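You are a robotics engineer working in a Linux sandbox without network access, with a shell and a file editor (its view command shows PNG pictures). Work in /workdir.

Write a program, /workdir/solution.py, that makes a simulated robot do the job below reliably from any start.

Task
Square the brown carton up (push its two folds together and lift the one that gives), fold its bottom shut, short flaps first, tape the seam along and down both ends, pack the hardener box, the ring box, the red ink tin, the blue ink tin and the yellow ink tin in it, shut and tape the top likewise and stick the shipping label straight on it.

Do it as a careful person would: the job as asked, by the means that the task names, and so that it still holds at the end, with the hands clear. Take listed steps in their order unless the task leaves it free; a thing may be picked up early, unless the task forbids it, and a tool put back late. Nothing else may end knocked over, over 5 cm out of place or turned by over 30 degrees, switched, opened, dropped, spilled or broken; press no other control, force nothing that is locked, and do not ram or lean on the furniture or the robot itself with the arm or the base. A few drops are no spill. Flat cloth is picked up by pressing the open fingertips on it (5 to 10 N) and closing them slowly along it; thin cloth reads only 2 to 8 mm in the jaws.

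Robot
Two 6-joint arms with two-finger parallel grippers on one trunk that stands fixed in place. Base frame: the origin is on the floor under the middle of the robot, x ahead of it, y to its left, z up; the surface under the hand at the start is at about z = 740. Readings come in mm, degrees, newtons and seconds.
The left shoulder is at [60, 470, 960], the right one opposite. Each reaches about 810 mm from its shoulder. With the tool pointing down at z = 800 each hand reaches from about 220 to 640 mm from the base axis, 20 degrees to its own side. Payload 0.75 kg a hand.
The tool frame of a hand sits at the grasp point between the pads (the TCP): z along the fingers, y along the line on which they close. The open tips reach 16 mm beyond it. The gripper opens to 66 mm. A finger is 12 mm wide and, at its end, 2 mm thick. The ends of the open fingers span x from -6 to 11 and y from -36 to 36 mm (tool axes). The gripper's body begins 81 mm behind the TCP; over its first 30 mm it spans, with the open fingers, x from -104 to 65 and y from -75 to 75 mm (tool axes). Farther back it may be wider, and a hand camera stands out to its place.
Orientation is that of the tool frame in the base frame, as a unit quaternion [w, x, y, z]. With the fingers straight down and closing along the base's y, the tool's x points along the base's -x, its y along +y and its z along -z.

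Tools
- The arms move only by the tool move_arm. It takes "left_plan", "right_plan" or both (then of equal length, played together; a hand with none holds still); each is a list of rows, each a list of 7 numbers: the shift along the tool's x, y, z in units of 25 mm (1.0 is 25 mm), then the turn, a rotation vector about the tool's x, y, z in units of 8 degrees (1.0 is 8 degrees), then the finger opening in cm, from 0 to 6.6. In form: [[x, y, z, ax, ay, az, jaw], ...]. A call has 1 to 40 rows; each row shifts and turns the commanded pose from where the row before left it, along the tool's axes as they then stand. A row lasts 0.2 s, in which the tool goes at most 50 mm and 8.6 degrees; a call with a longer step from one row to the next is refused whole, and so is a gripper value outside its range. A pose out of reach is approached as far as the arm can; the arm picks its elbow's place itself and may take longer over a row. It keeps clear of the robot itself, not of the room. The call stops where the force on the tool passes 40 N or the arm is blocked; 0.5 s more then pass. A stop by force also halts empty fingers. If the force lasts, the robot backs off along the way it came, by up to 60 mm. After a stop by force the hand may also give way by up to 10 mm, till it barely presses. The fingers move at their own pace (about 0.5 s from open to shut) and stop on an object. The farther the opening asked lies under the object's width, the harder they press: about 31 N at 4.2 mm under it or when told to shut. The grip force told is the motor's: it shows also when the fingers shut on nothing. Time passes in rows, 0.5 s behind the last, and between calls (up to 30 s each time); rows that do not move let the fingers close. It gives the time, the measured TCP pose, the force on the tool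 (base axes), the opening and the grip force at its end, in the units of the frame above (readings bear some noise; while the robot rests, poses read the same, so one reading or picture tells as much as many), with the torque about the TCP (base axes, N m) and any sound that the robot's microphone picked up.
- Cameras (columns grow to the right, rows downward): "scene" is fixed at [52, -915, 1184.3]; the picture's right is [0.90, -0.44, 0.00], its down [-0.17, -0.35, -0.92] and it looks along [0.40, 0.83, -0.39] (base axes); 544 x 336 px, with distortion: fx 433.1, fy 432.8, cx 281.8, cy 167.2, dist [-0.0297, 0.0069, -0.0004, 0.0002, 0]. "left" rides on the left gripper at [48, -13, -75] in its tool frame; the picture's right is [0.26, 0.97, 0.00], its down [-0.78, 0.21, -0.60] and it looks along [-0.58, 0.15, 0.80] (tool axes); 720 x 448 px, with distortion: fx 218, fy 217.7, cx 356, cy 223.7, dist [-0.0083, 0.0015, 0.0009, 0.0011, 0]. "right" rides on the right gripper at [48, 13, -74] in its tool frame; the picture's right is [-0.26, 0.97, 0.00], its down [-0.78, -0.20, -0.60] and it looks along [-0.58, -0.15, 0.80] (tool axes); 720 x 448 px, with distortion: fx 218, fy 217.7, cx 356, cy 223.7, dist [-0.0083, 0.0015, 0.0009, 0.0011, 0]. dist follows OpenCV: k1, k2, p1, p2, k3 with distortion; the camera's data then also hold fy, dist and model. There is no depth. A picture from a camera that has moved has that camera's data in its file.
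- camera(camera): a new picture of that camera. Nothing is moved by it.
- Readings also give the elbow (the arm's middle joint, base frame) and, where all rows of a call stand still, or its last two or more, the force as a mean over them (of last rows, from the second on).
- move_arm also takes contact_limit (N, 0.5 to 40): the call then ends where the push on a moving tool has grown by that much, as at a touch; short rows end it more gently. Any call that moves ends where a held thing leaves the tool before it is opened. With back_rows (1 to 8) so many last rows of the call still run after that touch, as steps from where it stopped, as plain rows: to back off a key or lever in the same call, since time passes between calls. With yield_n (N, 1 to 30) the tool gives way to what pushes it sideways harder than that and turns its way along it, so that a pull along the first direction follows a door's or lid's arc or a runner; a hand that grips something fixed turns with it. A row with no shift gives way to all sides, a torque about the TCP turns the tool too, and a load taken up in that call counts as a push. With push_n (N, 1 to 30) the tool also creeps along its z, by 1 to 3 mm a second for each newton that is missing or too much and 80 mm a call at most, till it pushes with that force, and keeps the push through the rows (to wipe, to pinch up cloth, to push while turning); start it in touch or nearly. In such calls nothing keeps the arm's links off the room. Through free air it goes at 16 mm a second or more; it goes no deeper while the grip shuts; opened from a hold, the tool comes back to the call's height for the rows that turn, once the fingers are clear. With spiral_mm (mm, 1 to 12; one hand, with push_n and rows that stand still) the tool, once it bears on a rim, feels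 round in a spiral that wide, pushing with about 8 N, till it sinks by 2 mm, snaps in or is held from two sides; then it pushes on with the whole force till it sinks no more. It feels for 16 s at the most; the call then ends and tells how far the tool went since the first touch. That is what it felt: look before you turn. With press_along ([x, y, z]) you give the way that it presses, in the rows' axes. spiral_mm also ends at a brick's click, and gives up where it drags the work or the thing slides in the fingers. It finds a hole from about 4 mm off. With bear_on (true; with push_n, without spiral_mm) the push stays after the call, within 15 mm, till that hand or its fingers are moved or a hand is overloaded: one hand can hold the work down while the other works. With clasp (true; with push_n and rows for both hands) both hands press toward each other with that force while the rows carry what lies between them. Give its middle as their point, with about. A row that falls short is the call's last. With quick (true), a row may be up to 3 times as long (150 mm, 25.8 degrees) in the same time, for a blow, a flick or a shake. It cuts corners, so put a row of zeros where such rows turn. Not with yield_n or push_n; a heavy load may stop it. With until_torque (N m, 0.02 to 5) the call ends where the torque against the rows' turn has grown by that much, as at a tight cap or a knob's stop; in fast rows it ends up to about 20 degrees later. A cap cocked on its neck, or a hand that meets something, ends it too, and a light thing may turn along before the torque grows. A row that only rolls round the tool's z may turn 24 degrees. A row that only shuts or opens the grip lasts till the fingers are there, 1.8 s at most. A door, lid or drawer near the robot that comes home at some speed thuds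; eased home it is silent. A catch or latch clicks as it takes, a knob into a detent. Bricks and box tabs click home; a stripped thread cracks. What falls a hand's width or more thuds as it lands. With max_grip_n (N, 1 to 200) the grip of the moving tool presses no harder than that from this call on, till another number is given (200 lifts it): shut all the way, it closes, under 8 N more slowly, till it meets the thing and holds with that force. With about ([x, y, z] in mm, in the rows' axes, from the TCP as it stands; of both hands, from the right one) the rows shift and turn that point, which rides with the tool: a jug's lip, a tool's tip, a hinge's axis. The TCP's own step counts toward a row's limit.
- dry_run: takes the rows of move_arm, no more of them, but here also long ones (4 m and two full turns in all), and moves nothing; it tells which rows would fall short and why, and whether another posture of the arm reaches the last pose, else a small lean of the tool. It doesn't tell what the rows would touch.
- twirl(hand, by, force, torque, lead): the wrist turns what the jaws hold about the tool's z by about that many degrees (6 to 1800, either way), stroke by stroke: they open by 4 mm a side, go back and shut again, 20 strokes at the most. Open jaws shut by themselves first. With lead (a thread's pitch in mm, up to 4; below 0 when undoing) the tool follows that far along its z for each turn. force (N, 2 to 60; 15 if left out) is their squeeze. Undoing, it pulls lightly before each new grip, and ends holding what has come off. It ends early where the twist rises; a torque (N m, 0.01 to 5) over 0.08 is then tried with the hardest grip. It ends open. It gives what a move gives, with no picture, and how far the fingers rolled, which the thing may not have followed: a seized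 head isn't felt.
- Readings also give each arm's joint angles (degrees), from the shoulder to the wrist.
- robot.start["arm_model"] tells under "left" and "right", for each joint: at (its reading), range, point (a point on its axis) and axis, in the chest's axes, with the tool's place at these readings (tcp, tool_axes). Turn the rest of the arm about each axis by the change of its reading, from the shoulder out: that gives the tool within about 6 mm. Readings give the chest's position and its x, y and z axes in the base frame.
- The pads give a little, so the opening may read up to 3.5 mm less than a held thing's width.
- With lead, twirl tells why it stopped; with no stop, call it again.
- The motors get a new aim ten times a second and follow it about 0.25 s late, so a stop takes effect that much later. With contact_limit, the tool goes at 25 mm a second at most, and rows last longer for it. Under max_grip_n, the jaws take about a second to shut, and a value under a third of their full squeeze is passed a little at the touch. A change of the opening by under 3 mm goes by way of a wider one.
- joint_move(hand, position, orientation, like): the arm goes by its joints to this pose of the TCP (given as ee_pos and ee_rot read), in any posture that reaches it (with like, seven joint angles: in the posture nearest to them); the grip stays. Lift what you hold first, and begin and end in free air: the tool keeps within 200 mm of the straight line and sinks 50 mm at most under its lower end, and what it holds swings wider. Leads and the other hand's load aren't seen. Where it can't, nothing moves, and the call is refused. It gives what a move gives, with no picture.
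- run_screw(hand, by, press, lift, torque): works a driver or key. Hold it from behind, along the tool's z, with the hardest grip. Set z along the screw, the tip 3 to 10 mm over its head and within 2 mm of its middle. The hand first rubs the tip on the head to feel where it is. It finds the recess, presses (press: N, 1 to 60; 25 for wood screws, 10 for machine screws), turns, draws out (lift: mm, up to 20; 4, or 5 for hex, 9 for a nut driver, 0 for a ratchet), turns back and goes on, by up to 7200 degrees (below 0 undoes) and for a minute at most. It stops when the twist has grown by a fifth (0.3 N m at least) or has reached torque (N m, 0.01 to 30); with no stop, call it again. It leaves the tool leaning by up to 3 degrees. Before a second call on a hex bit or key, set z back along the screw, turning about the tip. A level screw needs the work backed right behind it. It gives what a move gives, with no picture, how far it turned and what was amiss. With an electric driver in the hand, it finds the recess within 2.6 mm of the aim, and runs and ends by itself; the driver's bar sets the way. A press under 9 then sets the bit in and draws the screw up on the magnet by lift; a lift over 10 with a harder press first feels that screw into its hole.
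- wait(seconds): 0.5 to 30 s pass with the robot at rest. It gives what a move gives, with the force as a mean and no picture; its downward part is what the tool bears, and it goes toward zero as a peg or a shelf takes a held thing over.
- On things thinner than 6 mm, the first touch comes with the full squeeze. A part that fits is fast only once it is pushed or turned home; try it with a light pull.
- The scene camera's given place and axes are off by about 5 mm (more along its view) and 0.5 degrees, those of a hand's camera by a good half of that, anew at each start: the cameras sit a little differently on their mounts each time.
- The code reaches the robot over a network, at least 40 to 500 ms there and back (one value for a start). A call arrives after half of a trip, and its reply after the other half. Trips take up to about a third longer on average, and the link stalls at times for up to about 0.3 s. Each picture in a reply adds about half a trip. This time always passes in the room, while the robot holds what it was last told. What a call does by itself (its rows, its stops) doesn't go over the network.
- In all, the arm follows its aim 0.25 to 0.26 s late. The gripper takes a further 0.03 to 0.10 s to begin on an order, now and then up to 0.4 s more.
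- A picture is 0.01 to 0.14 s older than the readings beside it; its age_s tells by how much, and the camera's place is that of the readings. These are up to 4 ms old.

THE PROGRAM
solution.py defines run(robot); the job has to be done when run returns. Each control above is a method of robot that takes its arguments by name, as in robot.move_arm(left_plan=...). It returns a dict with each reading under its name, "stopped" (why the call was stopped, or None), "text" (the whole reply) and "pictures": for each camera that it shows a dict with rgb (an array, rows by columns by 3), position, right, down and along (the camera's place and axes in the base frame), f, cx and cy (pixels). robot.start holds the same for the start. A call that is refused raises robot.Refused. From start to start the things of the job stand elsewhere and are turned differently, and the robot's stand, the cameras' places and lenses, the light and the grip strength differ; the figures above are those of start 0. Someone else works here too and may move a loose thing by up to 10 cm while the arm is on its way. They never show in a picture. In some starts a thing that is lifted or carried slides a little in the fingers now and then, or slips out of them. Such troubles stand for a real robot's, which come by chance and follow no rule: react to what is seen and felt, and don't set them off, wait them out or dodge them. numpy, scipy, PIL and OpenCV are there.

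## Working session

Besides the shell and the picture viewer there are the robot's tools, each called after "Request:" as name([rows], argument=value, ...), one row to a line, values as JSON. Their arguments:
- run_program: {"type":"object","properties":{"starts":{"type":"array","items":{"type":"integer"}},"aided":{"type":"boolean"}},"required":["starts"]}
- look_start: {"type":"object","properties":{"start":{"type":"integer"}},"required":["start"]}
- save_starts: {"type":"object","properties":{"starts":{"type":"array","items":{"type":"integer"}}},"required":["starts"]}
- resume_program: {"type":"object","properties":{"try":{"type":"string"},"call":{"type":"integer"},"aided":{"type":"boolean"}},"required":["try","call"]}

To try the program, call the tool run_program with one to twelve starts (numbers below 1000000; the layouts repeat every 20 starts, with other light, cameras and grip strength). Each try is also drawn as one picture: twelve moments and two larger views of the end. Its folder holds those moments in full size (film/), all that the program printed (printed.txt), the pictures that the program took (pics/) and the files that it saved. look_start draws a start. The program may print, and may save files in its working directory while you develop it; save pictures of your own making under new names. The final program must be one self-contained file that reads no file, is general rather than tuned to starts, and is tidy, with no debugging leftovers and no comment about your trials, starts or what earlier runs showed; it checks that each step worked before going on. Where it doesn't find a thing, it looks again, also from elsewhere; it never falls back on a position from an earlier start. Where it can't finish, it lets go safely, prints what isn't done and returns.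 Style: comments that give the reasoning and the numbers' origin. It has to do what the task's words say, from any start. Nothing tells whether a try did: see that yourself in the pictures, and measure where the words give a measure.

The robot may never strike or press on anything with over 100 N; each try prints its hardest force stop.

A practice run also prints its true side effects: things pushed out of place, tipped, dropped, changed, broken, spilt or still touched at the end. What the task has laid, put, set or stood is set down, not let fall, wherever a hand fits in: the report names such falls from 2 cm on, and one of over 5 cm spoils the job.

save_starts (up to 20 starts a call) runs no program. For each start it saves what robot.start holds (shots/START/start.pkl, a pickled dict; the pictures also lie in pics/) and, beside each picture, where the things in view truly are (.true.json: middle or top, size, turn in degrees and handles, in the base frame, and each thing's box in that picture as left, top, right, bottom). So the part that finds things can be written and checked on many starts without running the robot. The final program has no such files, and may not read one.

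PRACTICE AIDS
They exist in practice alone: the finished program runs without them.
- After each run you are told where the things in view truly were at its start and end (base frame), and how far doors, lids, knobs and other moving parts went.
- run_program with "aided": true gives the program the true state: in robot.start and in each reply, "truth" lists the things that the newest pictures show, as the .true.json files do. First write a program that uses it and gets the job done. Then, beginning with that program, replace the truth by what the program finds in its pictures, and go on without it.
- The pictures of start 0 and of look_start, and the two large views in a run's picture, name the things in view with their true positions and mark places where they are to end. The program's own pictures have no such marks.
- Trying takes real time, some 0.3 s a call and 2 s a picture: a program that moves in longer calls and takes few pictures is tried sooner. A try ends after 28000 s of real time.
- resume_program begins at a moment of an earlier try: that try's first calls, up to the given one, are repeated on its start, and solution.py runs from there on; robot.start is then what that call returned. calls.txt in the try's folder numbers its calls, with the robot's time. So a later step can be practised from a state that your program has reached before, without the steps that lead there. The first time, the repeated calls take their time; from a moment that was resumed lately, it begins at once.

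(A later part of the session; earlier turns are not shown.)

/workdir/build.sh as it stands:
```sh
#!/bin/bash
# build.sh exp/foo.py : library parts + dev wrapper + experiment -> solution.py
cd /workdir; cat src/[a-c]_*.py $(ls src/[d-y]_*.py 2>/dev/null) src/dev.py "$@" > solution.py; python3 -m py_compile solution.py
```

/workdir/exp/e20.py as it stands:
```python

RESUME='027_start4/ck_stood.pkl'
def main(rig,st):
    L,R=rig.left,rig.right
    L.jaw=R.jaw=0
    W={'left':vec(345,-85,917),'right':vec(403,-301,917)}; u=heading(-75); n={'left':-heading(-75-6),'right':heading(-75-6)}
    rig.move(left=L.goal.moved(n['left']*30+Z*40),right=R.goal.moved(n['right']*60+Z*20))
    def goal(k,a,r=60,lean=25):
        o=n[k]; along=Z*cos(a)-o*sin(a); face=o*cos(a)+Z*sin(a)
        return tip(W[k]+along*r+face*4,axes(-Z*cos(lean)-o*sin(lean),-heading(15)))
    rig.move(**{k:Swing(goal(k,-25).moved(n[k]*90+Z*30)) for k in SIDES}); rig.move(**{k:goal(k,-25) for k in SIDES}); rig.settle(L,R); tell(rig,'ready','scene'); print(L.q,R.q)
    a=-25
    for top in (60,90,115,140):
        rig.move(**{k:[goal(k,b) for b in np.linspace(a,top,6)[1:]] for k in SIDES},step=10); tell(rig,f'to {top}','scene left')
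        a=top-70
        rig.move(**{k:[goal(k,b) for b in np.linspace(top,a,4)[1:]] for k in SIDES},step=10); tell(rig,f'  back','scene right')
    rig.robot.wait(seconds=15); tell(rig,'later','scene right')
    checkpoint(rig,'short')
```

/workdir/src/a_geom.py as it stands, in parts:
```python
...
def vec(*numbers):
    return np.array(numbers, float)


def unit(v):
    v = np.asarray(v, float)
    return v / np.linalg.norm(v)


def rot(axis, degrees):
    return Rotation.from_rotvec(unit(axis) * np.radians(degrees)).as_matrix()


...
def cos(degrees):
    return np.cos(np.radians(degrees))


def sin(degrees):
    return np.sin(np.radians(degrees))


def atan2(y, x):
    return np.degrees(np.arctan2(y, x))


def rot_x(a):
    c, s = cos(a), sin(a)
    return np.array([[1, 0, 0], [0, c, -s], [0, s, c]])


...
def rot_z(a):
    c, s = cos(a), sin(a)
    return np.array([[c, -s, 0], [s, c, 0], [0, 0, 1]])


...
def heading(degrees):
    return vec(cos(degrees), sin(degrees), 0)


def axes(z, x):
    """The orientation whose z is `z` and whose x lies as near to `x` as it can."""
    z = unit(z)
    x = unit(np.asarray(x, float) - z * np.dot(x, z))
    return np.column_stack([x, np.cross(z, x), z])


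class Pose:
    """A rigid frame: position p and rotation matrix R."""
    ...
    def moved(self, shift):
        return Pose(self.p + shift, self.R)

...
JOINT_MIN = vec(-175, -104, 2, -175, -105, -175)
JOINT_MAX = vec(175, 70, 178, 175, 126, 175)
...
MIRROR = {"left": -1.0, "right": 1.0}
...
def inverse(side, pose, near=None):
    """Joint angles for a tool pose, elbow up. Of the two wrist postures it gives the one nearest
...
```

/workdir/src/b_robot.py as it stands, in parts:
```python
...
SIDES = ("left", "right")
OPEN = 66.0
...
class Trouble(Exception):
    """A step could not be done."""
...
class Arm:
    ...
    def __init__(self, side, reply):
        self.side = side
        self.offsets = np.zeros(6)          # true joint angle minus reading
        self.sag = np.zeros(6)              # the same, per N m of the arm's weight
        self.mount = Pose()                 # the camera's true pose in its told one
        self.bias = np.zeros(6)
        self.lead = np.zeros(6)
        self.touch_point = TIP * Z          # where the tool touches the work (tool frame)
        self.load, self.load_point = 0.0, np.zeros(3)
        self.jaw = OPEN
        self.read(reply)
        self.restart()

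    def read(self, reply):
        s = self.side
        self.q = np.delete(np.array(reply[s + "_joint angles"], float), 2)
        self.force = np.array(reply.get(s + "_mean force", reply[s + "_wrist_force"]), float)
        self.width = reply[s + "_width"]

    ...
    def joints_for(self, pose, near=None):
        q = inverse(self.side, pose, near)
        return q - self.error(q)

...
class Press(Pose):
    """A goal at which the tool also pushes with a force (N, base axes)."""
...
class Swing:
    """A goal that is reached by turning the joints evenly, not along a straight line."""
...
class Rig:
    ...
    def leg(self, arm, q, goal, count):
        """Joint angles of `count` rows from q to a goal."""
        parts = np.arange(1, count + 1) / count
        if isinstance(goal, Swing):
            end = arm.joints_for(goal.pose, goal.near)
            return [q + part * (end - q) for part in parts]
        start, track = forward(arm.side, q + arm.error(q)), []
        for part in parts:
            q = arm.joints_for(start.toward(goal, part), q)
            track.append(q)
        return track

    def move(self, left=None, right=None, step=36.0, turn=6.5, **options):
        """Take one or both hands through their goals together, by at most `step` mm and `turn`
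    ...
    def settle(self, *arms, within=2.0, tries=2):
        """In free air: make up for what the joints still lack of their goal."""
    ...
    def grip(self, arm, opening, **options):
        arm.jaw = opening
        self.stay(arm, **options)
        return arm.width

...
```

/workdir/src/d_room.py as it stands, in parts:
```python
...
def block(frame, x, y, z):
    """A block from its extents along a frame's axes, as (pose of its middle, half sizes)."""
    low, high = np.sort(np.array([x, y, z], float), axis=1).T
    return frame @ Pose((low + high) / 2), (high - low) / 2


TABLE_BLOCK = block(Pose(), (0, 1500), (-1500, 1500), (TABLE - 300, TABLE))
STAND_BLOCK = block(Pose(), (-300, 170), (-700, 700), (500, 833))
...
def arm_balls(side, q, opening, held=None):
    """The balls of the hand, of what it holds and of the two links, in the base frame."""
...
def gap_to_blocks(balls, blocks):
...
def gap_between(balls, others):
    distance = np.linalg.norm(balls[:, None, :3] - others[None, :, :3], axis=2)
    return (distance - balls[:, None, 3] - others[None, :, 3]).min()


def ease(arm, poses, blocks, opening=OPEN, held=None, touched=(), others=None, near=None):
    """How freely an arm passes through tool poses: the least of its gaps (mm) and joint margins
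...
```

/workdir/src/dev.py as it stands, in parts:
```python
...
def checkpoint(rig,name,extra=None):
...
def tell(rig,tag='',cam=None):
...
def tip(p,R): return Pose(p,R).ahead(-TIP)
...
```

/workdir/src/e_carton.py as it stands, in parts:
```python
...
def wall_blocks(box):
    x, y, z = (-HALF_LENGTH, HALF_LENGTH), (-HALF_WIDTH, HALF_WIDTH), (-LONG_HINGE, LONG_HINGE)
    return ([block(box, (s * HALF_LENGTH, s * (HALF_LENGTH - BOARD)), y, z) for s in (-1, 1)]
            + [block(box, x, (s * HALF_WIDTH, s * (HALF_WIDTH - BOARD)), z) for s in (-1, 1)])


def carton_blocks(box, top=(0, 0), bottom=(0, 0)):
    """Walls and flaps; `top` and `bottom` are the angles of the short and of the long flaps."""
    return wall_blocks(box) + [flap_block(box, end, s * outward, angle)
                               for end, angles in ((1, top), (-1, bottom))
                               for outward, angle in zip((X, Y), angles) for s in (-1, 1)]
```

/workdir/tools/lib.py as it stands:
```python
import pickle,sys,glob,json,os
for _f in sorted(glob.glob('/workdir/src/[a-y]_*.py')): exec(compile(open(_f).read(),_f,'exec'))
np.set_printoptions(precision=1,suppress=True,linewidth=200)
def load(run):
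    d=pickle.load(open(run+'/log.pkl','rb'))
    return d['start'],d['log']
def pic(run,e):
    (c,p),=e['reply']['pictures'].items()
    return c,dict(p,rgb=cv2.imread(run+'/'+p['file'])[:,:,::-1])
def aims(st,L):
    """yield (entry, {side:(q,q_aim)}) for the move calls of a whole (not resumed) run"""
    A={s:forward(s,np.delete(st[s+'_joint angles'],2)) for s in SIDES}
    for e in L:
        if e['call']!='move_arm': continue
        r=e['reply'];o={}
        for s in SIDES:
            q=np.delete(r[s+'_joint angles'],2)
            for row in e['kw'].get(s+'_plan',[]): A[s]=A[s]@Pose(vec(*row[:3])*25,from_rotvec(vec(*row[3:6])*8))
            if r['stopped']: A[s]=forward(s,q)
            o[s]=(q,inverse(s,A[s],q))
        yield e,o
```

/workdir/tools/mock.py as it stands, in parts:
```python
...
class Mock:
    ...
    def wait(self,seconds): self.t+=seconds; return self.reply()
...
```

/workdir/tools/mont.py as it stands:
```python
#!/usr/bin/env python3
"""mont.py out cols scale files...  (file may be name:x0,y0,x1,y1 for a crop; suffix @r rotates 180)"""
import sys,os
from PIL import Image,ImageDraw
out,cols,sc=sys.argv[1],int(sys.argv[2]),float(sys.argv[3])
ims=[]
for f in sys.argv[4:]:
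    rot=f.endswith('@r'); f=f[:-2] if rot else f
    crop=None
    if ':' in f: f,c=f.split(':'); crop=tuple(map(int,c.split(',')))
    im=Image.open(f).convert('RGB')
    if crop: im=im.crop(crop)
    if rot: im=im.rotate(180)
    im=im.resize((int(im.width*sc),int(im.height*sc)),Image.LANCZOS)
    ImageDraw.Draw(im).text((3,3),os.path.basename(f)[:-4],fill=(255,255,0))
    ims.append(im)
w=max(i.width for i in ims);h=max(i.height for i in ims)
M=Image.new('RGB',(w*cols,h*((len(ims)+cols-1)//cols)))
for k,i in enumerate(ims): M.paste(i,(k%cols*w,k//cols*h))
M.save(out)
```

```bash
cd /workdir && python3 - <<'EOF'
s=open('src/b_robot.py').read()
s=s.replace("""        if isinstance(goal, Swing):
            end = arm.joints_for(goal.pose, goal.near)
            return [q + part * (end - q) for part in parts]
""","""        if isinstance(goal, Swing):
            goal = arm.joints_for(goal.pose, goal.near)
        if not isinstance(goal, Pose):
            return [q + part * (goal - q) for part in parts]
""")
s=s.replace("        self.jaw = OPEN\n","        self.held = None                    # balls round what the hand holds (tool frame)\n        self.jaw = OPEN\n")
open('src/b_robot.py','w').write(s)
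s=open('src/d_room.py').read()
s+='''

# About how far the hand's farthest part goes (mm) for each degree of each joint.
SWEEP = vec(10, 10, 8, 3.5, 3.8, 2)


def route(start, end, gap, wanted=25.0):
    """Joint angles to pass on the way from start to end so that gap(q) stays over `wanted`; near
    the two ends it may be as small as it is there. Two trees of free moves grow till they meet."""
    ends = [(q, gap(q) - 2) for q in (start, end)]

    def apart(a, b):
        return np.linalg.norm((a - b) * SWEEP, axis=-1)

    def clear(q):
        return gap(q) >= min(wanted, *(there + 0.1 * apart(q, at) for at, there in ends))

    def reach(a, b):
        last = a
        for q in np.linspace(a, b, int(apart(a, b) / 15) + 2)[1:]:
            if not clear(q):
                return last, False
            last = q
        return b, True

    if reach(start, end)[1]:
        return [end]
    chance = np.random.default_rng(0)
    trees = [[start]], [[end]]
    for k in range(1500):
        spread = min(10 + k / 3, 90)
        aim = chance.uniform(np.maximum(np.minimum(start, end) - spread, JOINT_MIN + 12),
                             np.minimum(np.maximum(start, end) + spread, JOINT_MAX - 6))
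        for tree in (trees[k % 2], trees[1 - k % 2]):
            branch = tree[np.argmin(apart(np.array([branch[-1] for branch in tree]), aim))]
            aim, met = reach(branch[-1], aim)
            tree.append(branch + [aim])
        if met:
            rest, way = trees[0][-1][1:] + trees[1][-1][-2::-1], [start]
            while rest:
                skip = next((i for i in range(len(rest) - 1, 0, -1) if reach(way[-1], rest[i])[1]), 0)
                way.append(rest[skip])
                rest = rest[skip + 1:]
            return way[1:]
    raise Trouble("an arm finds no free way")


def travel(rig, arm, end, blocks):
    """Take an arm through free air to a pose or to joint angles, clear of the other arm too."""
    if isinstance(end, Pose):
        end = arm.joints_for(end)
    other = rig.right if arm is rig.left else rig.left
    others = arm_balls(other.side, other.q + other.offsets, other.width, other.held)
    blocks = [TABLE_BLOCK, STAND_BLOCK, *blocks]

    def gap(q):
        balls = arm_balls(arm.side, q + arm.offsets, arm.jaw, arm.held)
        return min(gap_to_blocks(balls, blocks), gap_between(balls, others) - 10)

    return rig.move(**{arm.side: route(arm.goal_q, end, gap)})
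'''
open('src/d_room.py','w').write(s)
s=open('exp/e20.py').read()
s=s.replace("rig.move(left=L.goal.moved(n['left']*30+Z*40),right=R.goal.moved(n['right']*60+Z*20))","B=Pose([374,-193,870.5],rot_z(-77)@rot_x(180)); L.held=R.held=None")
s=s.replace("rig.move(**{k:Swing(goal(k,-25).moved(n[k]*90+Z*30)) for k in SIDES}); rig.move(**{k:goal(k,-25) for k in SIDES});","[travel(rig,rig.arms[k],goal(k,-25),carton_blocks(B)+ITEMS) for k in SIDES];")
open('exp/e20.py','w').write(s)
open('src/dev.py','a').write("ITEMS=[block(Pose([546,110,740]),(-60,60),(-60,60),(0,76)),block(Pose([409,-526,740],rot_z(10)),(-154,154),(-63,63),(0,58)),block(Pose([350,150,740]),(-120,120),(-135,150),(0,40)),block(Pose([779,-220,740]),(-90,90),(-200,200),(0,270))]\n")
EOF
./build.sh exp/e20.py && tools/mock.py
```

```text
[59.9 33.2 59.1  7.8 65.1 69.6] [  6.9   3.1 104.   27.3  76.7 -13.7]
Traceback (most recent call last):
  File "solution.py", line 703, in run
    try: main(rig,st)
         ~~~~^^^^^^^^
  File "solution.py", line 734, in main
    rig.move(**{k:[goal(k,b) for b in np.linspace(a,top,6)[1:]] for k in SIDES},step=10); tell(rig,f'to {top}','scene left')
    ~~~~~~~~^^^^^^^^^^^^^^^^^^^^^^^^^^^^^^^^^^^^^^^^^^^^^^^^^^^^^^^^^^^^^^^^^^^^^^^^^^^^
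  File "solution.py", line 330, in move
    raise Trouble(f"the {arm.side} arm does not reach {forward(arm.side, worst).p.round()} ({worst.round()})")
sol.Trouble: the left arm does not reach [ 347. -114.  974.] ([62. 60. 10.  5. 87. 75.])

mock: robot time 22 s, cpu 0.4 s
```

```bash
cd /workdir && python3 - <<'EOF'
s=open('exp/e20.py').read()
s=s.replace("        o=n[k];","        lean=36 if k=='left' else 20\n        o=n[k];")
open('exp/e20.py','w').write(s)
EOF
./build.sh exp/e20.py && tools/mock.py
```

```text
[58.3 26.5 74.3 16.7 47.6 60.7] [  9.6   2.7 103.   22.1  76.4  -9.5]
CHECKPOINT short call 110 t=59.0
mock: robot time 59 s, cpu 0.4 s
```

Request:
resume_program(try="027_start4", call=95, aided=true)

```text
start 4: the program ran to its end; ended at 176 s after 34 calls; force stops 0; side effects: sp carton left bottom is still touched; picture: runs/028_start4/film.png
truly, at the start (base frame, mm): brown carton middle [380.0, -120.0, 742.0], turned -90.0 degrees; hardener box middle [410.0, 270.0, 756.0], turned -79.0 degrees; brown carton inside top [335.0, -120.0, 823.0], turned -90.0 degrees; ring box middle [417.0, 52.0, 752.0], turned -160.0 degrees; ink tin middle [311.0, 64.0, 760.0], turned -128.0 degrees; ink tin middle [278.0, 140.0, 760.0], turned -2.0 degrees; ink tin middle [495.0, 233.0, 760.0], turned 157.0 degrees; shipping label middle [520.0, 110.0, 815.0], turned -90.0 degrees; brown carton left bottom flap middle [293.0, -90.0, 748.0], turned to 0.0 degrees (shut 90.0, open 0.0); brown carton left wall middle [380.0, -90.0, 748.0], turned to 2.0 degrees (shut 90.0, open 0.0); brown carton front bottom flap middle [289.0, -120.0, 742.0], turned to 0.0 degrees (shut 90.0, open 0.0); brown carton left top flap middle [467.0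, -90.0, 748.0], turned to 0.0 degrees (shut 90.0, open 0.0); brown carton back bottom flap middle [289.0, -280.0, 751.0], turned to 0.0 degrees (shut 90.0, open 0.0); brown carton front top flap middle [471.0, -120.0, 742.0], turned to 0.0 degrees (shut 90.0, open 0.0); brown carton back wall middle [380.0, -280.0, 751.0], turned to 178.0 degrees (shut 90.0, open 0.0); brown carton right bottom flap middle [293.0, -310.0, 745.0], turned to -0.0 degrees (shut 90.0, open 0.0)
truly, at the end (base frame, mm): brown carton middle [298.0, -217.0, 871.0], turned -71.0 degrees; hardener box middle [410.0, 270.0, 756.0], turned -79.0 degrees; brown carton inside top [375.0, -190.0, 916.0], turned -71.0 degrees; ring box middle [416.0, 54.0, 752.0], turned -161.0 degrees; ink tin middle [315.0, 79.0, 760.0], turned -163.0 degrees; ink tin middle [278.0, 140.0, 760.0], turned -2.0 degrees; ink tin middle [495.0, 233.0, 760.0], turned 157.0 degrees; shipping label middle [520.0, 110.0, 815.0], turned -90.0 degrees; brown carton left bottom flap middle [351.0, -123.0, 934.0], turned to 67.9 degrees (shut 90.0, open 0.0); brown carton right bottom flap middle [403.0, -263.0, 936.0], turned to 64.1 degrees (shut 90.0, open 0.0); brown carton left wall middle [340.0, -87.0, 871.0], turned to 87.6 degrees (shut 90.0, open 0.0); brown carton front bottom flap middle [297.0, -217.0, 963.0], turned to -1.4 degrees (shut 90.0, open 0.0); brown carton right wall middle [413.0, -298.0, 871.0], turned to 87.6 degrees (shut 90.0, open 0.0); brown carton back bottom flap middle [456.0, -169.0, 963.0], turned to -1.3 degrees (shut 90.0, open 0.0); brown carton back wall middle [455.0, -169.0, 871.0], turned to 92.4 degrees (shut 90.0, open 0.0); brown carton left top flap middle [340.0, -87.0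, 784.0], turned to 0.0 degrees (shut 90.0, open 0.0)
truly, parts that move: brown carton left bottom flap turns from 90 (shut) to 0 (open) degrees: 0 at the start, -0.4 to 118.1 on the way, 67.9 at the end; brown carton left wall turns from 90 (shut) to 0 (open) degrees: 2 at the start, 2 to 90.4 on the way, 87.6 at the end; brown carton front bottom flap turns from 90 (shut) to 0 (open) degrees: 0 at the start, -3.6 to 0.8 on the way, -1.4 at the end; brown carton left top flap turns from 90 (shut) to 0 (open) degrees: 0 at the start, 0 to 0 on the way, 0 at the end; brown carton back bottom flap turns from 90 (shut) to 0 (open) degrees: 0 at the start, -3.8 to 0 on the way, -1.3 at the end; brown carton front top flap turns from 90 (shut) to 0 (open) degrees: 0 at the start, 0 to 0.3 on the way, 0.3 at the end; brown carton back wall turns from 90 (shut) to 0 (open) degrees: 178 at the start, 89.6 to 178 on the way, 92.4 at the end; brown carton right bottom flap turns from 90 (shut) to 0 (open) degrees: -0 at the start, -0 to 119.6 on the way, 64.1 at the end
[101] ready: L err[0.7 0.1 0.5] F[ 0. -1.  2.] w0 R err[ 1.3 -1.4  0.6] F[-4. -1. -0.] w0 | C[293, -205, 871] y-75 t90 W 83/83 B -0 1 1 -0 T 0 -0 2? 0?
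[57.9 26.4 74.9 16.7 47.3 60.1] [  9.5   3.6 102.2  22.2  76.3  -9.7]
[104] to 60: L err[7.7 5.  4. ] F[-6. 13.  2.] w0 R err[  5.6 -10.3   2.3] F[ 1. -5.  7.] w0 | C[294, -213, 871] y-73 t90 W 84/84 B 51 52 -4 -4 T 0 -0 2? 0?
[107]   back: L err[ 0.4  1.2 -4. ] F[ 4. -7.  1.] w0 R err[-0.7 -0.5  0.1] F[5. 2. 1.] w0 | C[291, -212, 871] y-72 t90 W 85/85 B 24 24 -2 -2 T 0 -0? 2? 0?
[110] to 90: L err[12.1  3.7  8.4] F[2. 1. 5.] w0 R err[ 3.9 -5.6  5.1] F[-1. -4.  9.] w0 | C[299, -217, 871] y-72 t90 W 87/87 B 82 83 -2 -2 T 0 -0? 2? 0?
[113]   back: L err[ 0.2  0.3 -5.6] F[ 4. -8.  0.] w0 R err[ 0.3 -0.3  0.8] F[ 0.  0. -2.] w0 | C[295, -216, 871] y-71 t90 W 87/87 B 41 42 -2 -2 T 0 -0? 2? 0?
[116] to 115: L err[ 4.9 -0.3 10.5] F[ 3. -5.  4.] w0 R err[2.3 0.4 3.1] F[ 1. -1.  5.] w0 | C[299, -218, 871] y-71 t90 W 88/88 B 105 110 -2 -2 T 0 -0 2? 2
[119]   back: L err[ 0.9  0.  -7.6] F[ 5. -9. -1.] w0 R err[0.1 0.6 1.4] F[ 0.  0. -2.] w0 | C[298, -218, 871] y-71 t90 W 88/88 B 54 57 -2 -2 T 0 -0? 0? 2?
[122] to 140: L err[ 3.5 -7.8 21.6] F[  8. -16.   7.] w0 R err[ 4.1 13.9 16.4] F[-1.  4. 14.] w0 | C[299, -217, 871] y-71 t90 W 87/87 B 118 120 -2 -2 T 0 -0? 0? 2?
[125]   back: L err[ 2.3  0.9 -4.8] F[ 0. -2. -2.] w0 R err[0.1 0.4 1.4] F[ 1.  1. -2.] w0 | C[298, -217, 871] y-71 t90 W 88/88 B 74 67 -2 -1 T 0 -0? 0? 2?
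[128] later: L err[ 2.3  0.9 -4.8] F[ 0. -2. -2.] w0 R err[0.1 0.4 1.4] F[ 1.  1. -2.] w0 | C[298, -217, 871] y-71 t90 W 88/88 B 68 64 -1 -1 T 0 -0? 0? 2?
CHECKPOINT short call 129 t=176.2
```

```bash
cd /workdir; tools/mont.py tmp/m.png 2 1.0 runs/028_start4/c121_scene.png runs/028_start4/c127_scene.png runs/028_start4/c122_left.png runs/028_start4/c128_right.png
```

```text
(no output)
```

View /workdir/tmp/m.png

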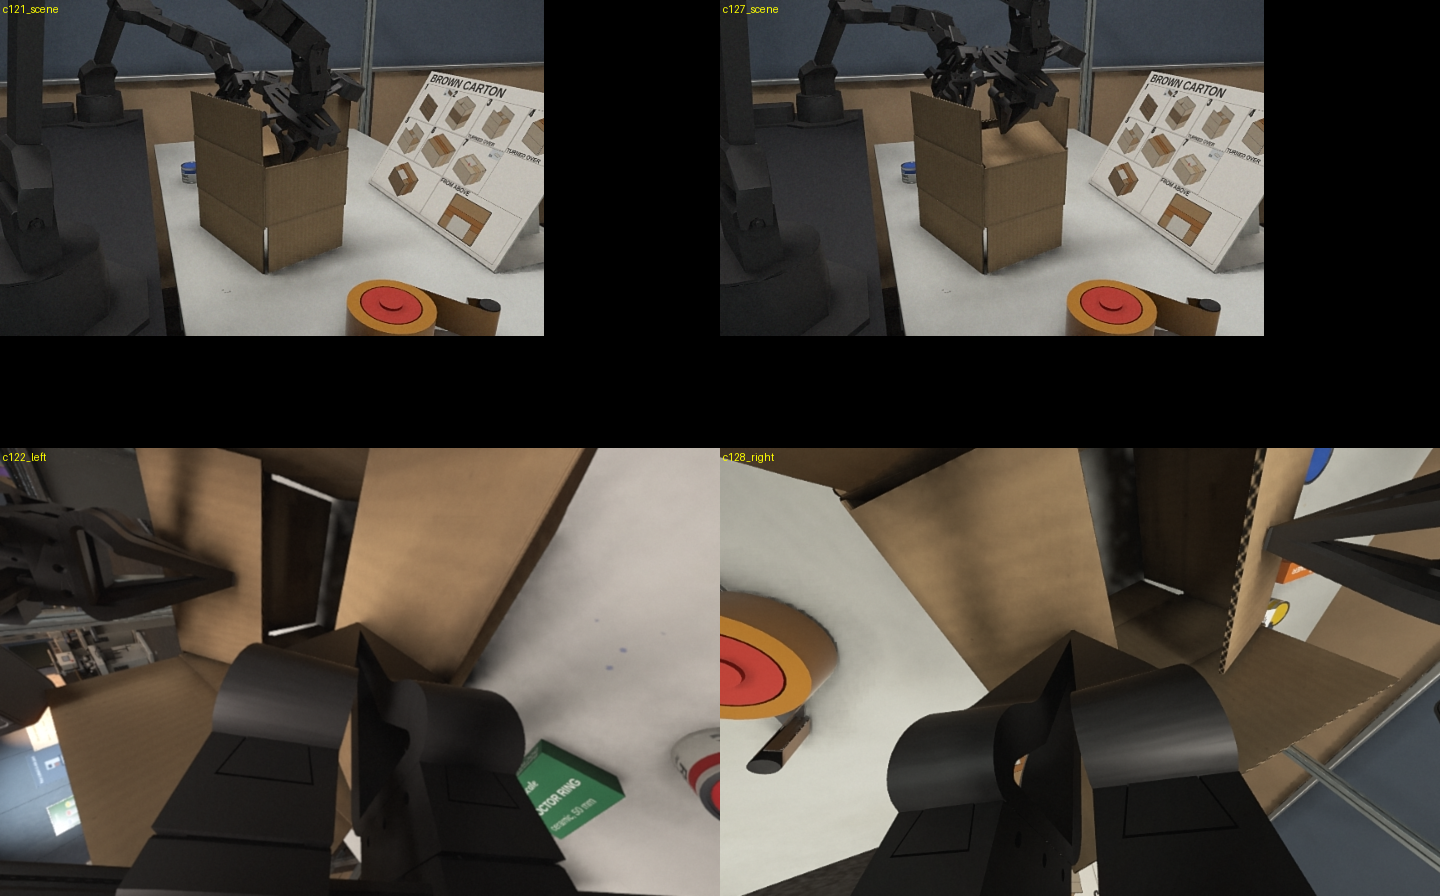

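```bash
cd /workdir && cat > exp/e21.py <<'EOF'

RESUME='028_start4/ck_short.pkl'
def main(rig,st):
    L,R=rig.left,rig.right
    rig.move(left=L.goal.moved(Z*40+Y*70))
    W=vec(413,-298,917); o=heading(-73)
    def goal(a,r=60,lean=0):
        along=Z*cos(a)-o*sin(a); face=o*cos(a)+Z*sin(a)
        return tip(W+along*r+face*4,axes(-Z*cos(lean)-o*sin(lean),-heading(17)))
    def free(tag):
        rig.move(right=[goal(90),goal(50)],step=15); tell(rig,tag,'right'); rig.robot.wait(seconds=10); tell(rig,'   10 s','right')
    rig.robot.wait(seconds=20); tell(rig,'start','right')
    rig.move(right=[goal(90),goal(118)],step=15); tell(rig,'118','right'); rig.robot.wait(seconds=30); free('held 30')
    rig.move(right=[goal(90),goal(120),goal(145)],step=15); tell(rig,'145','right'); free('deep')
    for k in range(4): rig.move(right=[goal(90),goal(120),goal(90),goal(60)],step=30)
    free('cycles')
    rig.move(right=[goal(50,20),goal(90,15),Press(goal(90,15),-15*Z)],step=15); tell(rig,'crease','right'); free('pressed')
EOF
./build.sh exp/e21.py && tools/mock.py
```

```text
mock: robot time 116 s, cpu 0.1 s
```

Request:
resume_program(try="028_start4", call=129, aided=true)

```text
start 4: the program ran to its end; ended at 295 s after 30 calls; force stops 0; side effects: none; picture: runs/029_start4/film.png
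truly, at the start (base frame, mm): brown carton middle [380.0, -120.0, 742.0], turned -90.0 degrees; hardener box middle [410.0, 270.0, 756.0], turned -79.0 degrees; brown carton inside top [335.0, -120.0, 823.0], turned -90.0 degrees; ring box middle [417.0, 52.0, 752.0], turned -160.0 degrees; ink tin middle [311.0, 64.0, 760.0], turned -128.0 degrees; ink tin middle [278.0, 140.0, 760.0], turned -2.0 degrees; ink tin middle [495.0, 233.0, 760.0], turned 157.0 degrees; shipping label middle [520.0, 110.0, 815.0], turned -90.0 degrees; brown carton left bottom flap middle [293.0, -90.0, 748.0], turned to 0.0 degrees (shut 90.0, open 0.0); brown carton left wall middle [380.0, -90.0, 748.0], turned to 2.0 degrees (shut 90.0, open 0.0); brown carton front bottom flap middle [289.0, -120.0, 742.0], turned to 0.0 degrees (shut 90.0, open 0.0); brown carton left top flap middle [467.0, -90.0, 748.0], turned to 0.0 degrees (shut 90.0, open 0.0); brown carton back bottom flap middle [289.0, -280.0, 751.0], turned to 0.0 degrees (shut 90.0, open 0.0); brown carton front top flap middle [471.0, -120.0, 742.0], turned to 0.0 degrees (shut 90.0, open 0.0); brown carton back wall middle [380.0, -280.0, 751.0], turned to 178.0 degrees (shut 90.0, open 0.0); brown carton right bottom flap middle [293.0, -310.0, 745.0], turned to -0.0 degrees (shut 90.0, open 0.0)
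truly, at the end (base frame, mm): brown carton middle [290.0, -191.0, 871.0], turned -71.0 degrees; hardener box middle [410.0, 270.0, 756.0], turned -79.0 degrees; brown carton inside top [367.0, -164.0, 916.0], turned -71.0 degrees; ring box middle [416.0, 54.0, 752.0], turned -161.0 degrees; ink tin middle [278.0, 140.0, 760.0], turned -2.0 degrees; ink tin middle [495.0, 233.0, 760.0], turned 157.0 degrees; brown carton right bottom flap middle [394.0, -236.0, 931.0], turned to 72.0 degrees (shut 90.0, open 0.0); brown carton left bottom flap middle [341.0, -96.0, 936.0], turned to 63.7 degrees (shut 90.0, open 0.0); brown carton right wall middle [405.0, -273.0, 871.0], turned to 87.4 degrees (shut 90.0, open 0.0); brown carton back bottom flap middle [447.0, -143.0, 963.0], turned to -1.1 degrees (shut 90.0, open 0.0); brown carton left wall middle [331.0, -61.0, 871.0], turned to 87.4 degrees (shut 90.0, open 0.0); brown carton front bottom flap middle [289.0, -191.0, 963.0], turned to -1.3 degrees (shut 90.0, open 0.0); brown carton back wall middle [446.0, -143.0, 871.0], turned to 92.6 degrees (shut 90.0, open 0.0); brown carton right top flap middle [405.0, -273.0, 784.0], turned to -0.2 degrees (shut 90.0, open 0.0); brown carton left top flap middle [331.0, -61.0, 784.0], turned to 0.0 degrees (shut 90.0, open 0.0); brown carton back top flap middle [446.0, -143.0, 780.0], turned to -0.1 degrees (shut 90.0, open 0.0)
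truly, parts that move: brown carton left bottom flap turns from 90 (shut) to 0 (open) degrees: 0 at the start, -0.4 to 118.1 on the way, 63.7 at the end; brown carton left wall turns from 90 (shut) to 0 (open) degrees: 2 at the start, 2 to 87.7 on the way, 87.4 at the end; brown carton front bottom flap turns from 90 (shut) to 0 (open) degrees: 0 at the start, -3.6 to 0.8 on the way, -1.3 at the end; brown carton left top flap turns from 90 (shut) to 0 (open) degrees: 0 at the start, 0 to 0 on the way, 0 at the end; brown carton back bottom flap turns from 90 (shut) to 0 (open) degrees: 0 at the start, -3.8 to 0 on the way, -1.1 at the end; brown carton front top flap turns from 90 (shut) to 0 (open) degrees: 0 at the start, -1.2 to 2.8 on the way, 1.4 at the end; brown carton back wall turns from 90 (shut) to 0 (open) degrees: 178 at the start, 92.3 to 178 on the way, 92.6 at the end; brown carton right bottom flap turns from 90 (shut) to 0 (open) degrees: -0 at the start, -0 to 130 on the way, 72 at the end
[132] start: L err[ 2.6  1.2 -2.8] F[ 5. -6.  1.] w0 R err[ 1.4 -0.5  5.7] F[ 0. -0. -1.] w0 | C[298, -217, 871] y-71 t90 W 88/88 B 64 64 -1 -1 T 0 -0 0 1?
[134] 118: L err[ 1.3  2.8 -2.6] F[ 1. -2.  1.] w0 R err[1.7 0.2 3.7] F[ 1. -0.  4.] w0 | C[300, -216, 871] y-71 t90 W 88/88 B 64 113 -1 -1 T 0 -0 0 1
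[137] held 30: L err[1.2 3.1 1.1] F[ 0. -2.  0.] w0 R err[ 0.5 -0.2  0.9] F[-0.  0. -2.] w0 | C[300, -217, 871] y-71 t90 W 88/88 B 64 68 -1 -1 T 0 -0 1 1?
[139]    10 s: L err[1.2 3.1 1.1] F[ 0. -2.  0.] w0 R err[ 0.5 -0.2  0.9] F[-0.  0. -2.] w0 | C[300, -217, 871] y-71 t90 W 88/88 B 64 68 -1 -1 T 0 -0 1? 1?
[141] 145: L err[0.8 3.2 1.5] F[ 1. -0. -0.] w0 R err[ 4.  10.6 11. ] F[-1.  3. 14.] w0 | C[302, -216, 872] y-70 t90 W 87/87 B 64 130 -1 -1 T 0 -0 0 3
[143] deep: L err[0.8 3.2 1.5] F[-0. -1. -0.] w0 R err[0.2 0.1 0.8] F[ 0. -1. -3.] w0 | C[299, -224, 871] y-70 t90 W 88/88 B 64 72 -1 -1 T 0 -0 0? 1?
[145]    10 s: L err[0.8 3.2 1.5] F[-0. -1. -0.] w0 R err[0.2 0.1 0.8] F[ 0. -1. -3.] w0 | C[299, -224, 871] y-70 t90 W 88/88 B 64 72 -1 -1 T 0 -0 0? 1?
[151] cycles: L err[0.7 3.3 2.6] F[-0. -1. -1.] w0 R err[-0.2 -0.2  1. ] F[ 0.  0. -2.] w0 | C[299, -223, 871] y-71 t90 W 88/88 B 64 72 -1 -1 T 0 -0 0? 1?
[153]    10 s: L err[0.7 3.3 2.6] F[-0. -1. -1.] w0 R err[-0.2 -0.2  1. ] F[ 0.  0. -2.] w0 | C[299, -223, 871] y-71 t90 W 88/88 B 64 72 -1 -1 T 0 -0 0? 1?
[155] crease: L err[0.7 3.3 2.6] F[ 0. -1. -0.] w0 R err[ -3.4  -1.7 -10.1] F[2. 1. 7.] w0 | C[296, -224, 871] y-71 t90 W 88/88 B 64 112 -1 -1 T 0 -0 3 -0
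[157] pressed: L err[0.7 3.3 2.6] F[ 0. -0.  1.] w0 R err[-0.9  0.2  1.7] F[ 0.  1. -1.] w0 | C[290, -191, 871] y-71 t90 W 87/87 B 64 72 -1 -1 T 0 -0 1? -0
[159]    10 s: L err[0.7 3.3 2.6] F[ 0. -0.  1.] w0 R err[-0.9  0.2  1.7] F[ 0.  1. -1.] w0 | C[290, -191, 871] y-71 t90 W 87/87 B 64 72 -1 -1 T 0 -0 1? -0
```

```bash
cd /workdir; cat > exp/e22.py <<'EOF'

RESUME='028_start4/ck_short.pkl'
def upside(rig):
    T=rig.robot.truth; c=lambda n: vec(*T['brown carton'+n]['centre'])
    x=c(' right wall')-c(' left wall'); return Pose([*((c(' right wall')+c(' left wall'))/2)[:2],870.5],rot_z(atan2(x[1],x[0]))@rot_x(180))
def main(rig,st):
    L,R=rig.left,rig.right
    rig.move(left=L.goal.moved(Z*40+Y*70))
    W=vec(413,-298,917); o=heading(-73); v=heading(17)
    Rr=axes(-Z*cos(10)+v*sin(10),-v)
    def goal(w,z): return tip(W-o*(w/2-6)+v*10+Z*z,Rr)
    rig.move(right=goal(66,50)); rig.grip(R,66); rig.move(right=goal(66,-30),step=10); tell(rig,'in','right')
    for w in (50,38,28,20,14):
        R.jaw=w; rig.move(right=goal(w+6,-30),step=4,max_grip_n=15); tell(rig,f'w{w}','right')
    R.jaw=66; rig.move(right=[goal(66,-25),goal(66,50)],step=10); tell(rig,'out','right scene')
    checkpoint(rig,'creased')
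    B=upside(rig); L.jaw=R.jaw=0; u=B.R[:,0]; v=-B.R[:,1]; print(B.p,u,v)
    def goal(k,a,r=60):
        o=v if k=='right' else -v
        s=MIRROR[k]; along=Z*cos(a)-o*sin(a); face=o*cos(a)+Z*sin(a)
        z=unit(-Z-o*0.45-s*u*(0.7 if k=='left' else 0.2))
        return tip(B.p+50.5*Z+81.5*o+s*u*30+along*r+face*4,axes(z,-s*u))
    rig.move(right=R.goal.moved(Z*50),max_grip_n=200)
    for k in SIDES: travel(rig,rig.arms[k],goal(k,-25),carton_blocks(B,bottom=(64,0))+ITEMS)
    rig.settle(L,R); tell(rig,'ready','scene'); print(L.q,R.q)
    a=-25
    for top in (20,45,70,92):
        print('gap',gap_between(*[arm_balls(k,inverse(k,goal(k,top)),0) for k in SIDES]))
        rig.move(**{k:[goal(k,b) for b in np.linspace(a,top,3)[1:]] for k in SIDES},step=10); tell(rig,f'to {top}','scene left'); a=top
    checkpoint(rig,'long')
    rig.move(**{k:[goal(k,60),goal(k,30).moved(Z*20)] for k in SIDES},step=10); tell(rig,f'back','scene left')
    checkpoint(rig,'folded')
EOF
./build.sh exp/e22.py && tools/mock.py
```

```text
CHECKPOINT creased call 139 t=15.0
[ 376.5 -192.5  870.5] [ 0.3 -0.9  0. ] [ 0.9  0.3 -0. ]
Traceback (most recent call last):
  File "solution.py", line 703, in run
    try: main(rig,st)
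         ~~~~^^^^^^^^
  File "solution.py", line 744, in main
    for k in SIDES: travel(rig,rig.arms[k],goal(k,-25),carton_blocks(B,bottom=(64,0))+ITEMS)
                    ~~~~~~^^^^^^^^^^^^^^^^^^^^^^^^^^^^^^^^^^^^^^^^^^^^^^^^^^^^^^^^^^^^^^^^^^
  File "solution.py", line 576, in travel
    return rig.move(**{arm.side: route(arm.goal_q, end, gap)})
           ~~~~~~~~^^^^^^^^^^^^^^^^^^^^^^^^^^^^^^^^^^^^^^^^^^^
  File "solution.py", line 330, in move
    raise Trouble(f"the {arm.side} arm does not reach {forward(arm.side, worst).p.round()} ({worst.round()})")
sol.Trouble: the left arm does not reach [ 250. -180.  984.] ([  82.   63.   10.  -30.   78. -179.])

mock: robot time 16 s, cpu 0.1 s
```

```bash
cd /workdir && cat >> src/d_room.py <<'EOF'


def attitude(lean, azimuth, spin):
    """The tool pointing down, its x turned to the heading `spin`, then leaned so that its body
    goes toward the heading `azimuth`."""
    return rot(heading(azimuth + 90), lean) @ axes(-Z, heading(spin))
EOF
python3 - <<'EOF'
s=open('/workdir/exp/e22.py').read()
a=s.index("    def goal(k,a,r=60):"); b=s.index("    rig.move(right=R.goal.moved(Z*50)")
s=s[:a]+'''    AT={}
    def goal(k,a,Rk=None,r=60):
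        o=v if k=='left' else -v
        s=MIRROR[k]; along=Z*cos(a)-o*sin(a); face=o*cos(a)+Z*sin(a)
        return tip(B.p+50.5*Z+81.5*o+s*u*25+along*r+face*4,AT[k] if Rk is None else Rk)
    for k in SIDES:
        o=v if k=='left' else -v; c=[]
        for lean in (25,35,45):
            for az in range(0,360,20):
                for spin in range(0,360,45):
                    Rk=attitude(lean,az,spin)
                    if -Rk[:,2]@o<sin(18): continue
                    e,q=ease(rig.arms[k],[goal(k,a,Rk) for a in (-25,30,90)],ITEMS,0,touched=wall_blocks(B),others=None if k=='left' else arm_balls('left',inverse('left',goal('left',90)),0))
                    c.append((e,lean,az,spin))
        print(max(c)); AT[k]=attitude(*max(c)[1:])
'''+s[b:]
open('/workdir/exp/e22.py','w').write(s)
EOF
./build.sh exp/e22.py && tools/mock.py
```

```text
CHECKPOINT creased call 139 t=15.0
[ 376.5 -192.5  870.5] [ 0.3 -0.9  0. ] [ 0.9  0.3 -0. ]
(np.float64(-6.6327294569603445), 45, 80, 315)
(np.float64(40.46964572079832), 25, 240, 315)
Traceback (most recent call last):
  File "solution.py", line 709, in run
    try: main(rig,st)
         ~~~~^^^^^^^^
  File "solution.py", line 760, in main
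    for k in SIDES: travel(rig,rig.arms[k],goal(k,-25),carton_blocks(B,bottom=(64,0))+ITEMS)
                    ~~~~~~^^^^^^^^^^^^^^^^^^^^^^^^^^^^^^^^^^^^^^^^^^^^^^^^^^^^^^^^^^^^^^^^^^
  File "solution.py", line 576, in travel
    return rig.move(**{arm.side: route(arm.goal_q, end, gap)})
           ~~~~~~~~^^^^^^^^^^^^^^^^^^^^^^^^^^^^^^^^^^^^^^^^^^^
  File "solution.py", line 330, in move
    raise Trouble(f"the {arm.side} arm does not reach {forward(arm.side, worst).p.round()} ({worst.round()})")
sol.Trouble: the left arm does not reach [438. -91. 966.] ([  47.   65.   10.   33.   78. -180.])

mock: robot time 16 s, cpu 0.4 s
```

```bash
cd /workdir && cat tmp/lay.py && python3 tmp/lay.py | head -30
```

```text
exec(open('tools/lib.py').read())
def layout(s):
    T={}
    for f in glob.glob(f'shots/{s}/pics/*.true.json'):
        d=json.load(open(f)); d=d['things'] if isinstance(d,dict) else d
        for t in d: T[(t['name'],tuple(t['centre'])) if 'tin' in t['name'] else t['name']]=t
    return T
if __name__=='__main__':
    sc=0.33; W,H=int(1200*sc),int(850*sc); M=np.full((H*4,W*5,3),255,np.uint8)
    for s in range(20):
        im=np.full((H,W,3),255,np.uint8); P=lambda p:(int((420-p[1])*sc),int((900-p[0])*sc))
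        for x in range(100,900,100): cv2.line(im,P((x,500)),P((x,-900)),(230,230,230))
        for y in range(-700,500,100): cv2.line(im,P((0,y)),P((900,y)),(230,230,230) if y else (150,150,150))
        cv2.line(im,P((170,500)),P((170,-900)),(0,0,0))
        for k,t in layout(s).items():
            n=t['name']
            if 'centre' not in t or (n.startswith('brown carton ')): continue
            F=Pose(t['centre'],rot_z(t['yaw'])); a,b=t['size'][0]/2,t['size'][1]/2; box=(-a,a,-b,b)
            if n=='brown carton': box=(-110,270,-130,130)
            pts=[P(F@vec(x,y,0)) for x,y in ((box[0],box[2]),(box[1],box[2]),(box[1],box[3]),(box[0],box[3]))]
            col={'brown carton':(40,90,160),'red tape gun':(0,0,255),'ring box':(0,160,0),'hardener box':(0,140,255),'ink tin':(255,0,0)}.get(n,(90,90,90))
            if n=='ink tin': cv2.circle(im,P(t['centre']),int(25.5*sc),col)
            else: cv2.polylines(im,[np.array(pts)],True,col)
        cv2.putText(im,str(s),(5,20),0,.7,(0,0,0)); cv2.rectangle(im,(0,0),(W-1,H-1),(0,0,0))
        M[s//5*H:s//5*H+H,s%5*W:s%5*W+W]=im
    cv2.imwrite('tmp/m.png',M)
```

View /workdir/tmp/m.png

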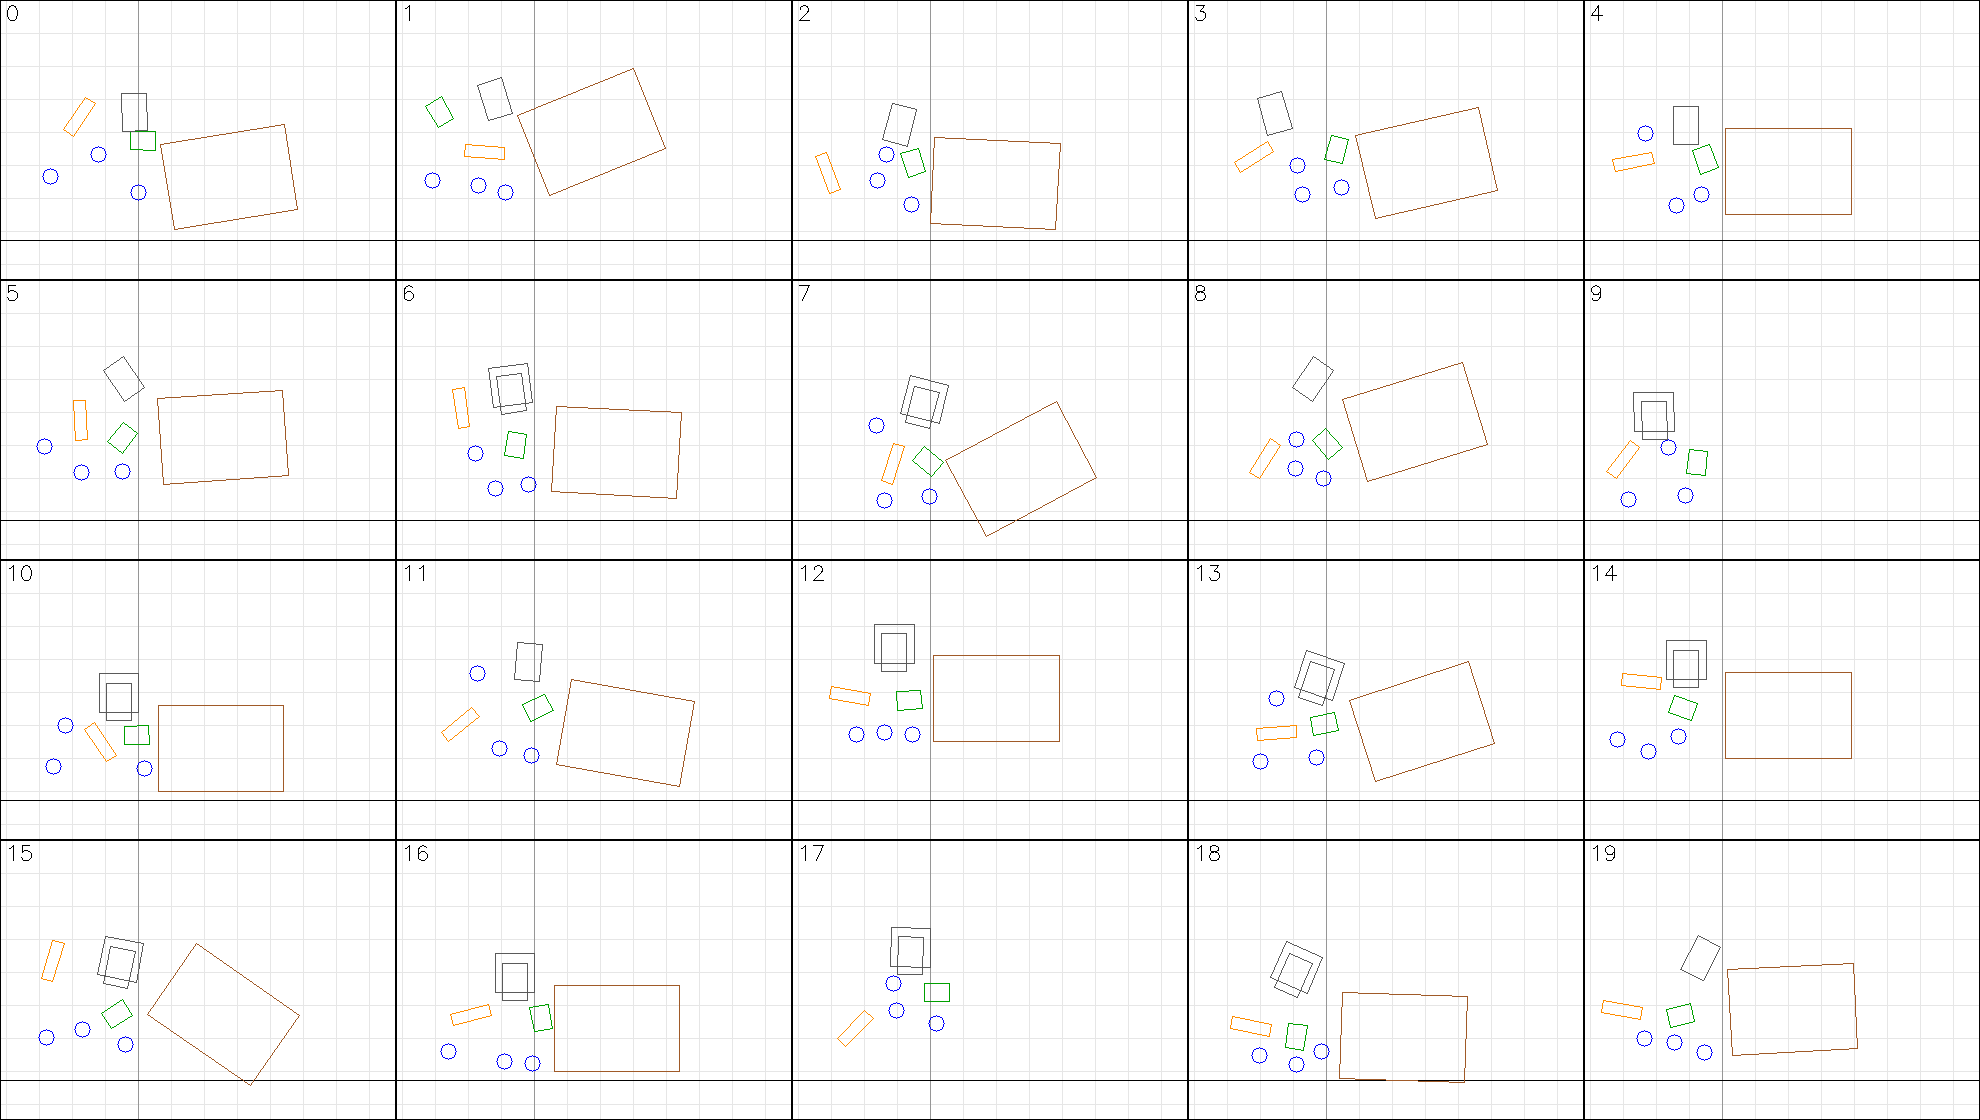

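```bash
cd /workdir; sed -i 's/for lean in (25,35,45):/for lean in (25,35,45,55):/; s/touched=wall_blocks(B),/touched=carton_blocks(B,bottom=(90,90)),/; s/for spin in range(0,360,45)/for spin in range(0,360,20)/' exp/e22.py && ./build.sh exp/e22.py && tools/mock.py
```

```text
CHECKPOINT creased call 139 t=15.0
[ 376.5 -192.5  870.5] [ 0.3 -0.9  0. ] [ 0.9  0.3 -0. ]
(np.float64(-6.6327294569603445), 55, 80, 340)
(np.float64(43.726441187236816), 35, 180, 280)
Traceback (most recent call last):
  File "solution.py", line 709, in run
    try: main(rig,st)
         ~~~~^^^^^^^^
  File "solution.py", line 760, in main
    for k in SIDES: travel(rig,rig.arms[k],goal(k,-25),carton_blocks(B,bottom=(64,0))+ITEMS)
                    ~~~~~~^^^^^^^^^^^^^^^^^^^^^^^^^^^^^^^^^^^^^^^^^^^^^^^^^^^^^^^^^^^^^^^^^^
  File "solution.py", line 576, in travel
    return rig.move(**{arm.side: route(arm.goal_q, end, gap)})
           ~~~~~~~~^^^^^^^^^^^^^^^^^^^^^^^^^^^^^^^^^^^^^^^^^^^
  File "solution.py", line 330, in move
    raise Trouble(f"the {arm.side} arm does not reach {forward(arm.side, worst).p.round()} ({worst.round()})")
sol.Trouble: the left arm does not reach [ 450. -105.  969.] ([  45.   67.   10.   43.   72. -160.])

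mock: robot time 16 s, cpu 1.6 s
```

```bash
cd /workdir && sed -i "s/o=v if k=='left' else -v/o=v if k=='right' else -v/" exp/e22.py && ./build.sh exp/e22.py && tools/mock.py
```

```text
CHECKPOINT creased call 139 t=15.0
[ 376.5 -192.5  870.5] [ 0.3 -0.9  0. ] [ 0.9  0.3 -0. ]
(np.float64(16.020868945743075), 55, 140, 340)
(np.float64(1.6939645312584304), 45, 320, 340)
[  84.    49.6   42.7  -48.6   52.5 -100.5] [  18.2   57.    23.9   45.3  120.5 -125.4]
gap 130.60940868973285
gap 90.78562223165324
gap 67.6419629438834
gap 60.70549706927699
CHECKPOINT long call 148 t=42.000000000000014
CHECKPOINT folded call 149 t=44.600000000000016
mock: robot time 45 s, cpu 1.6 s
```

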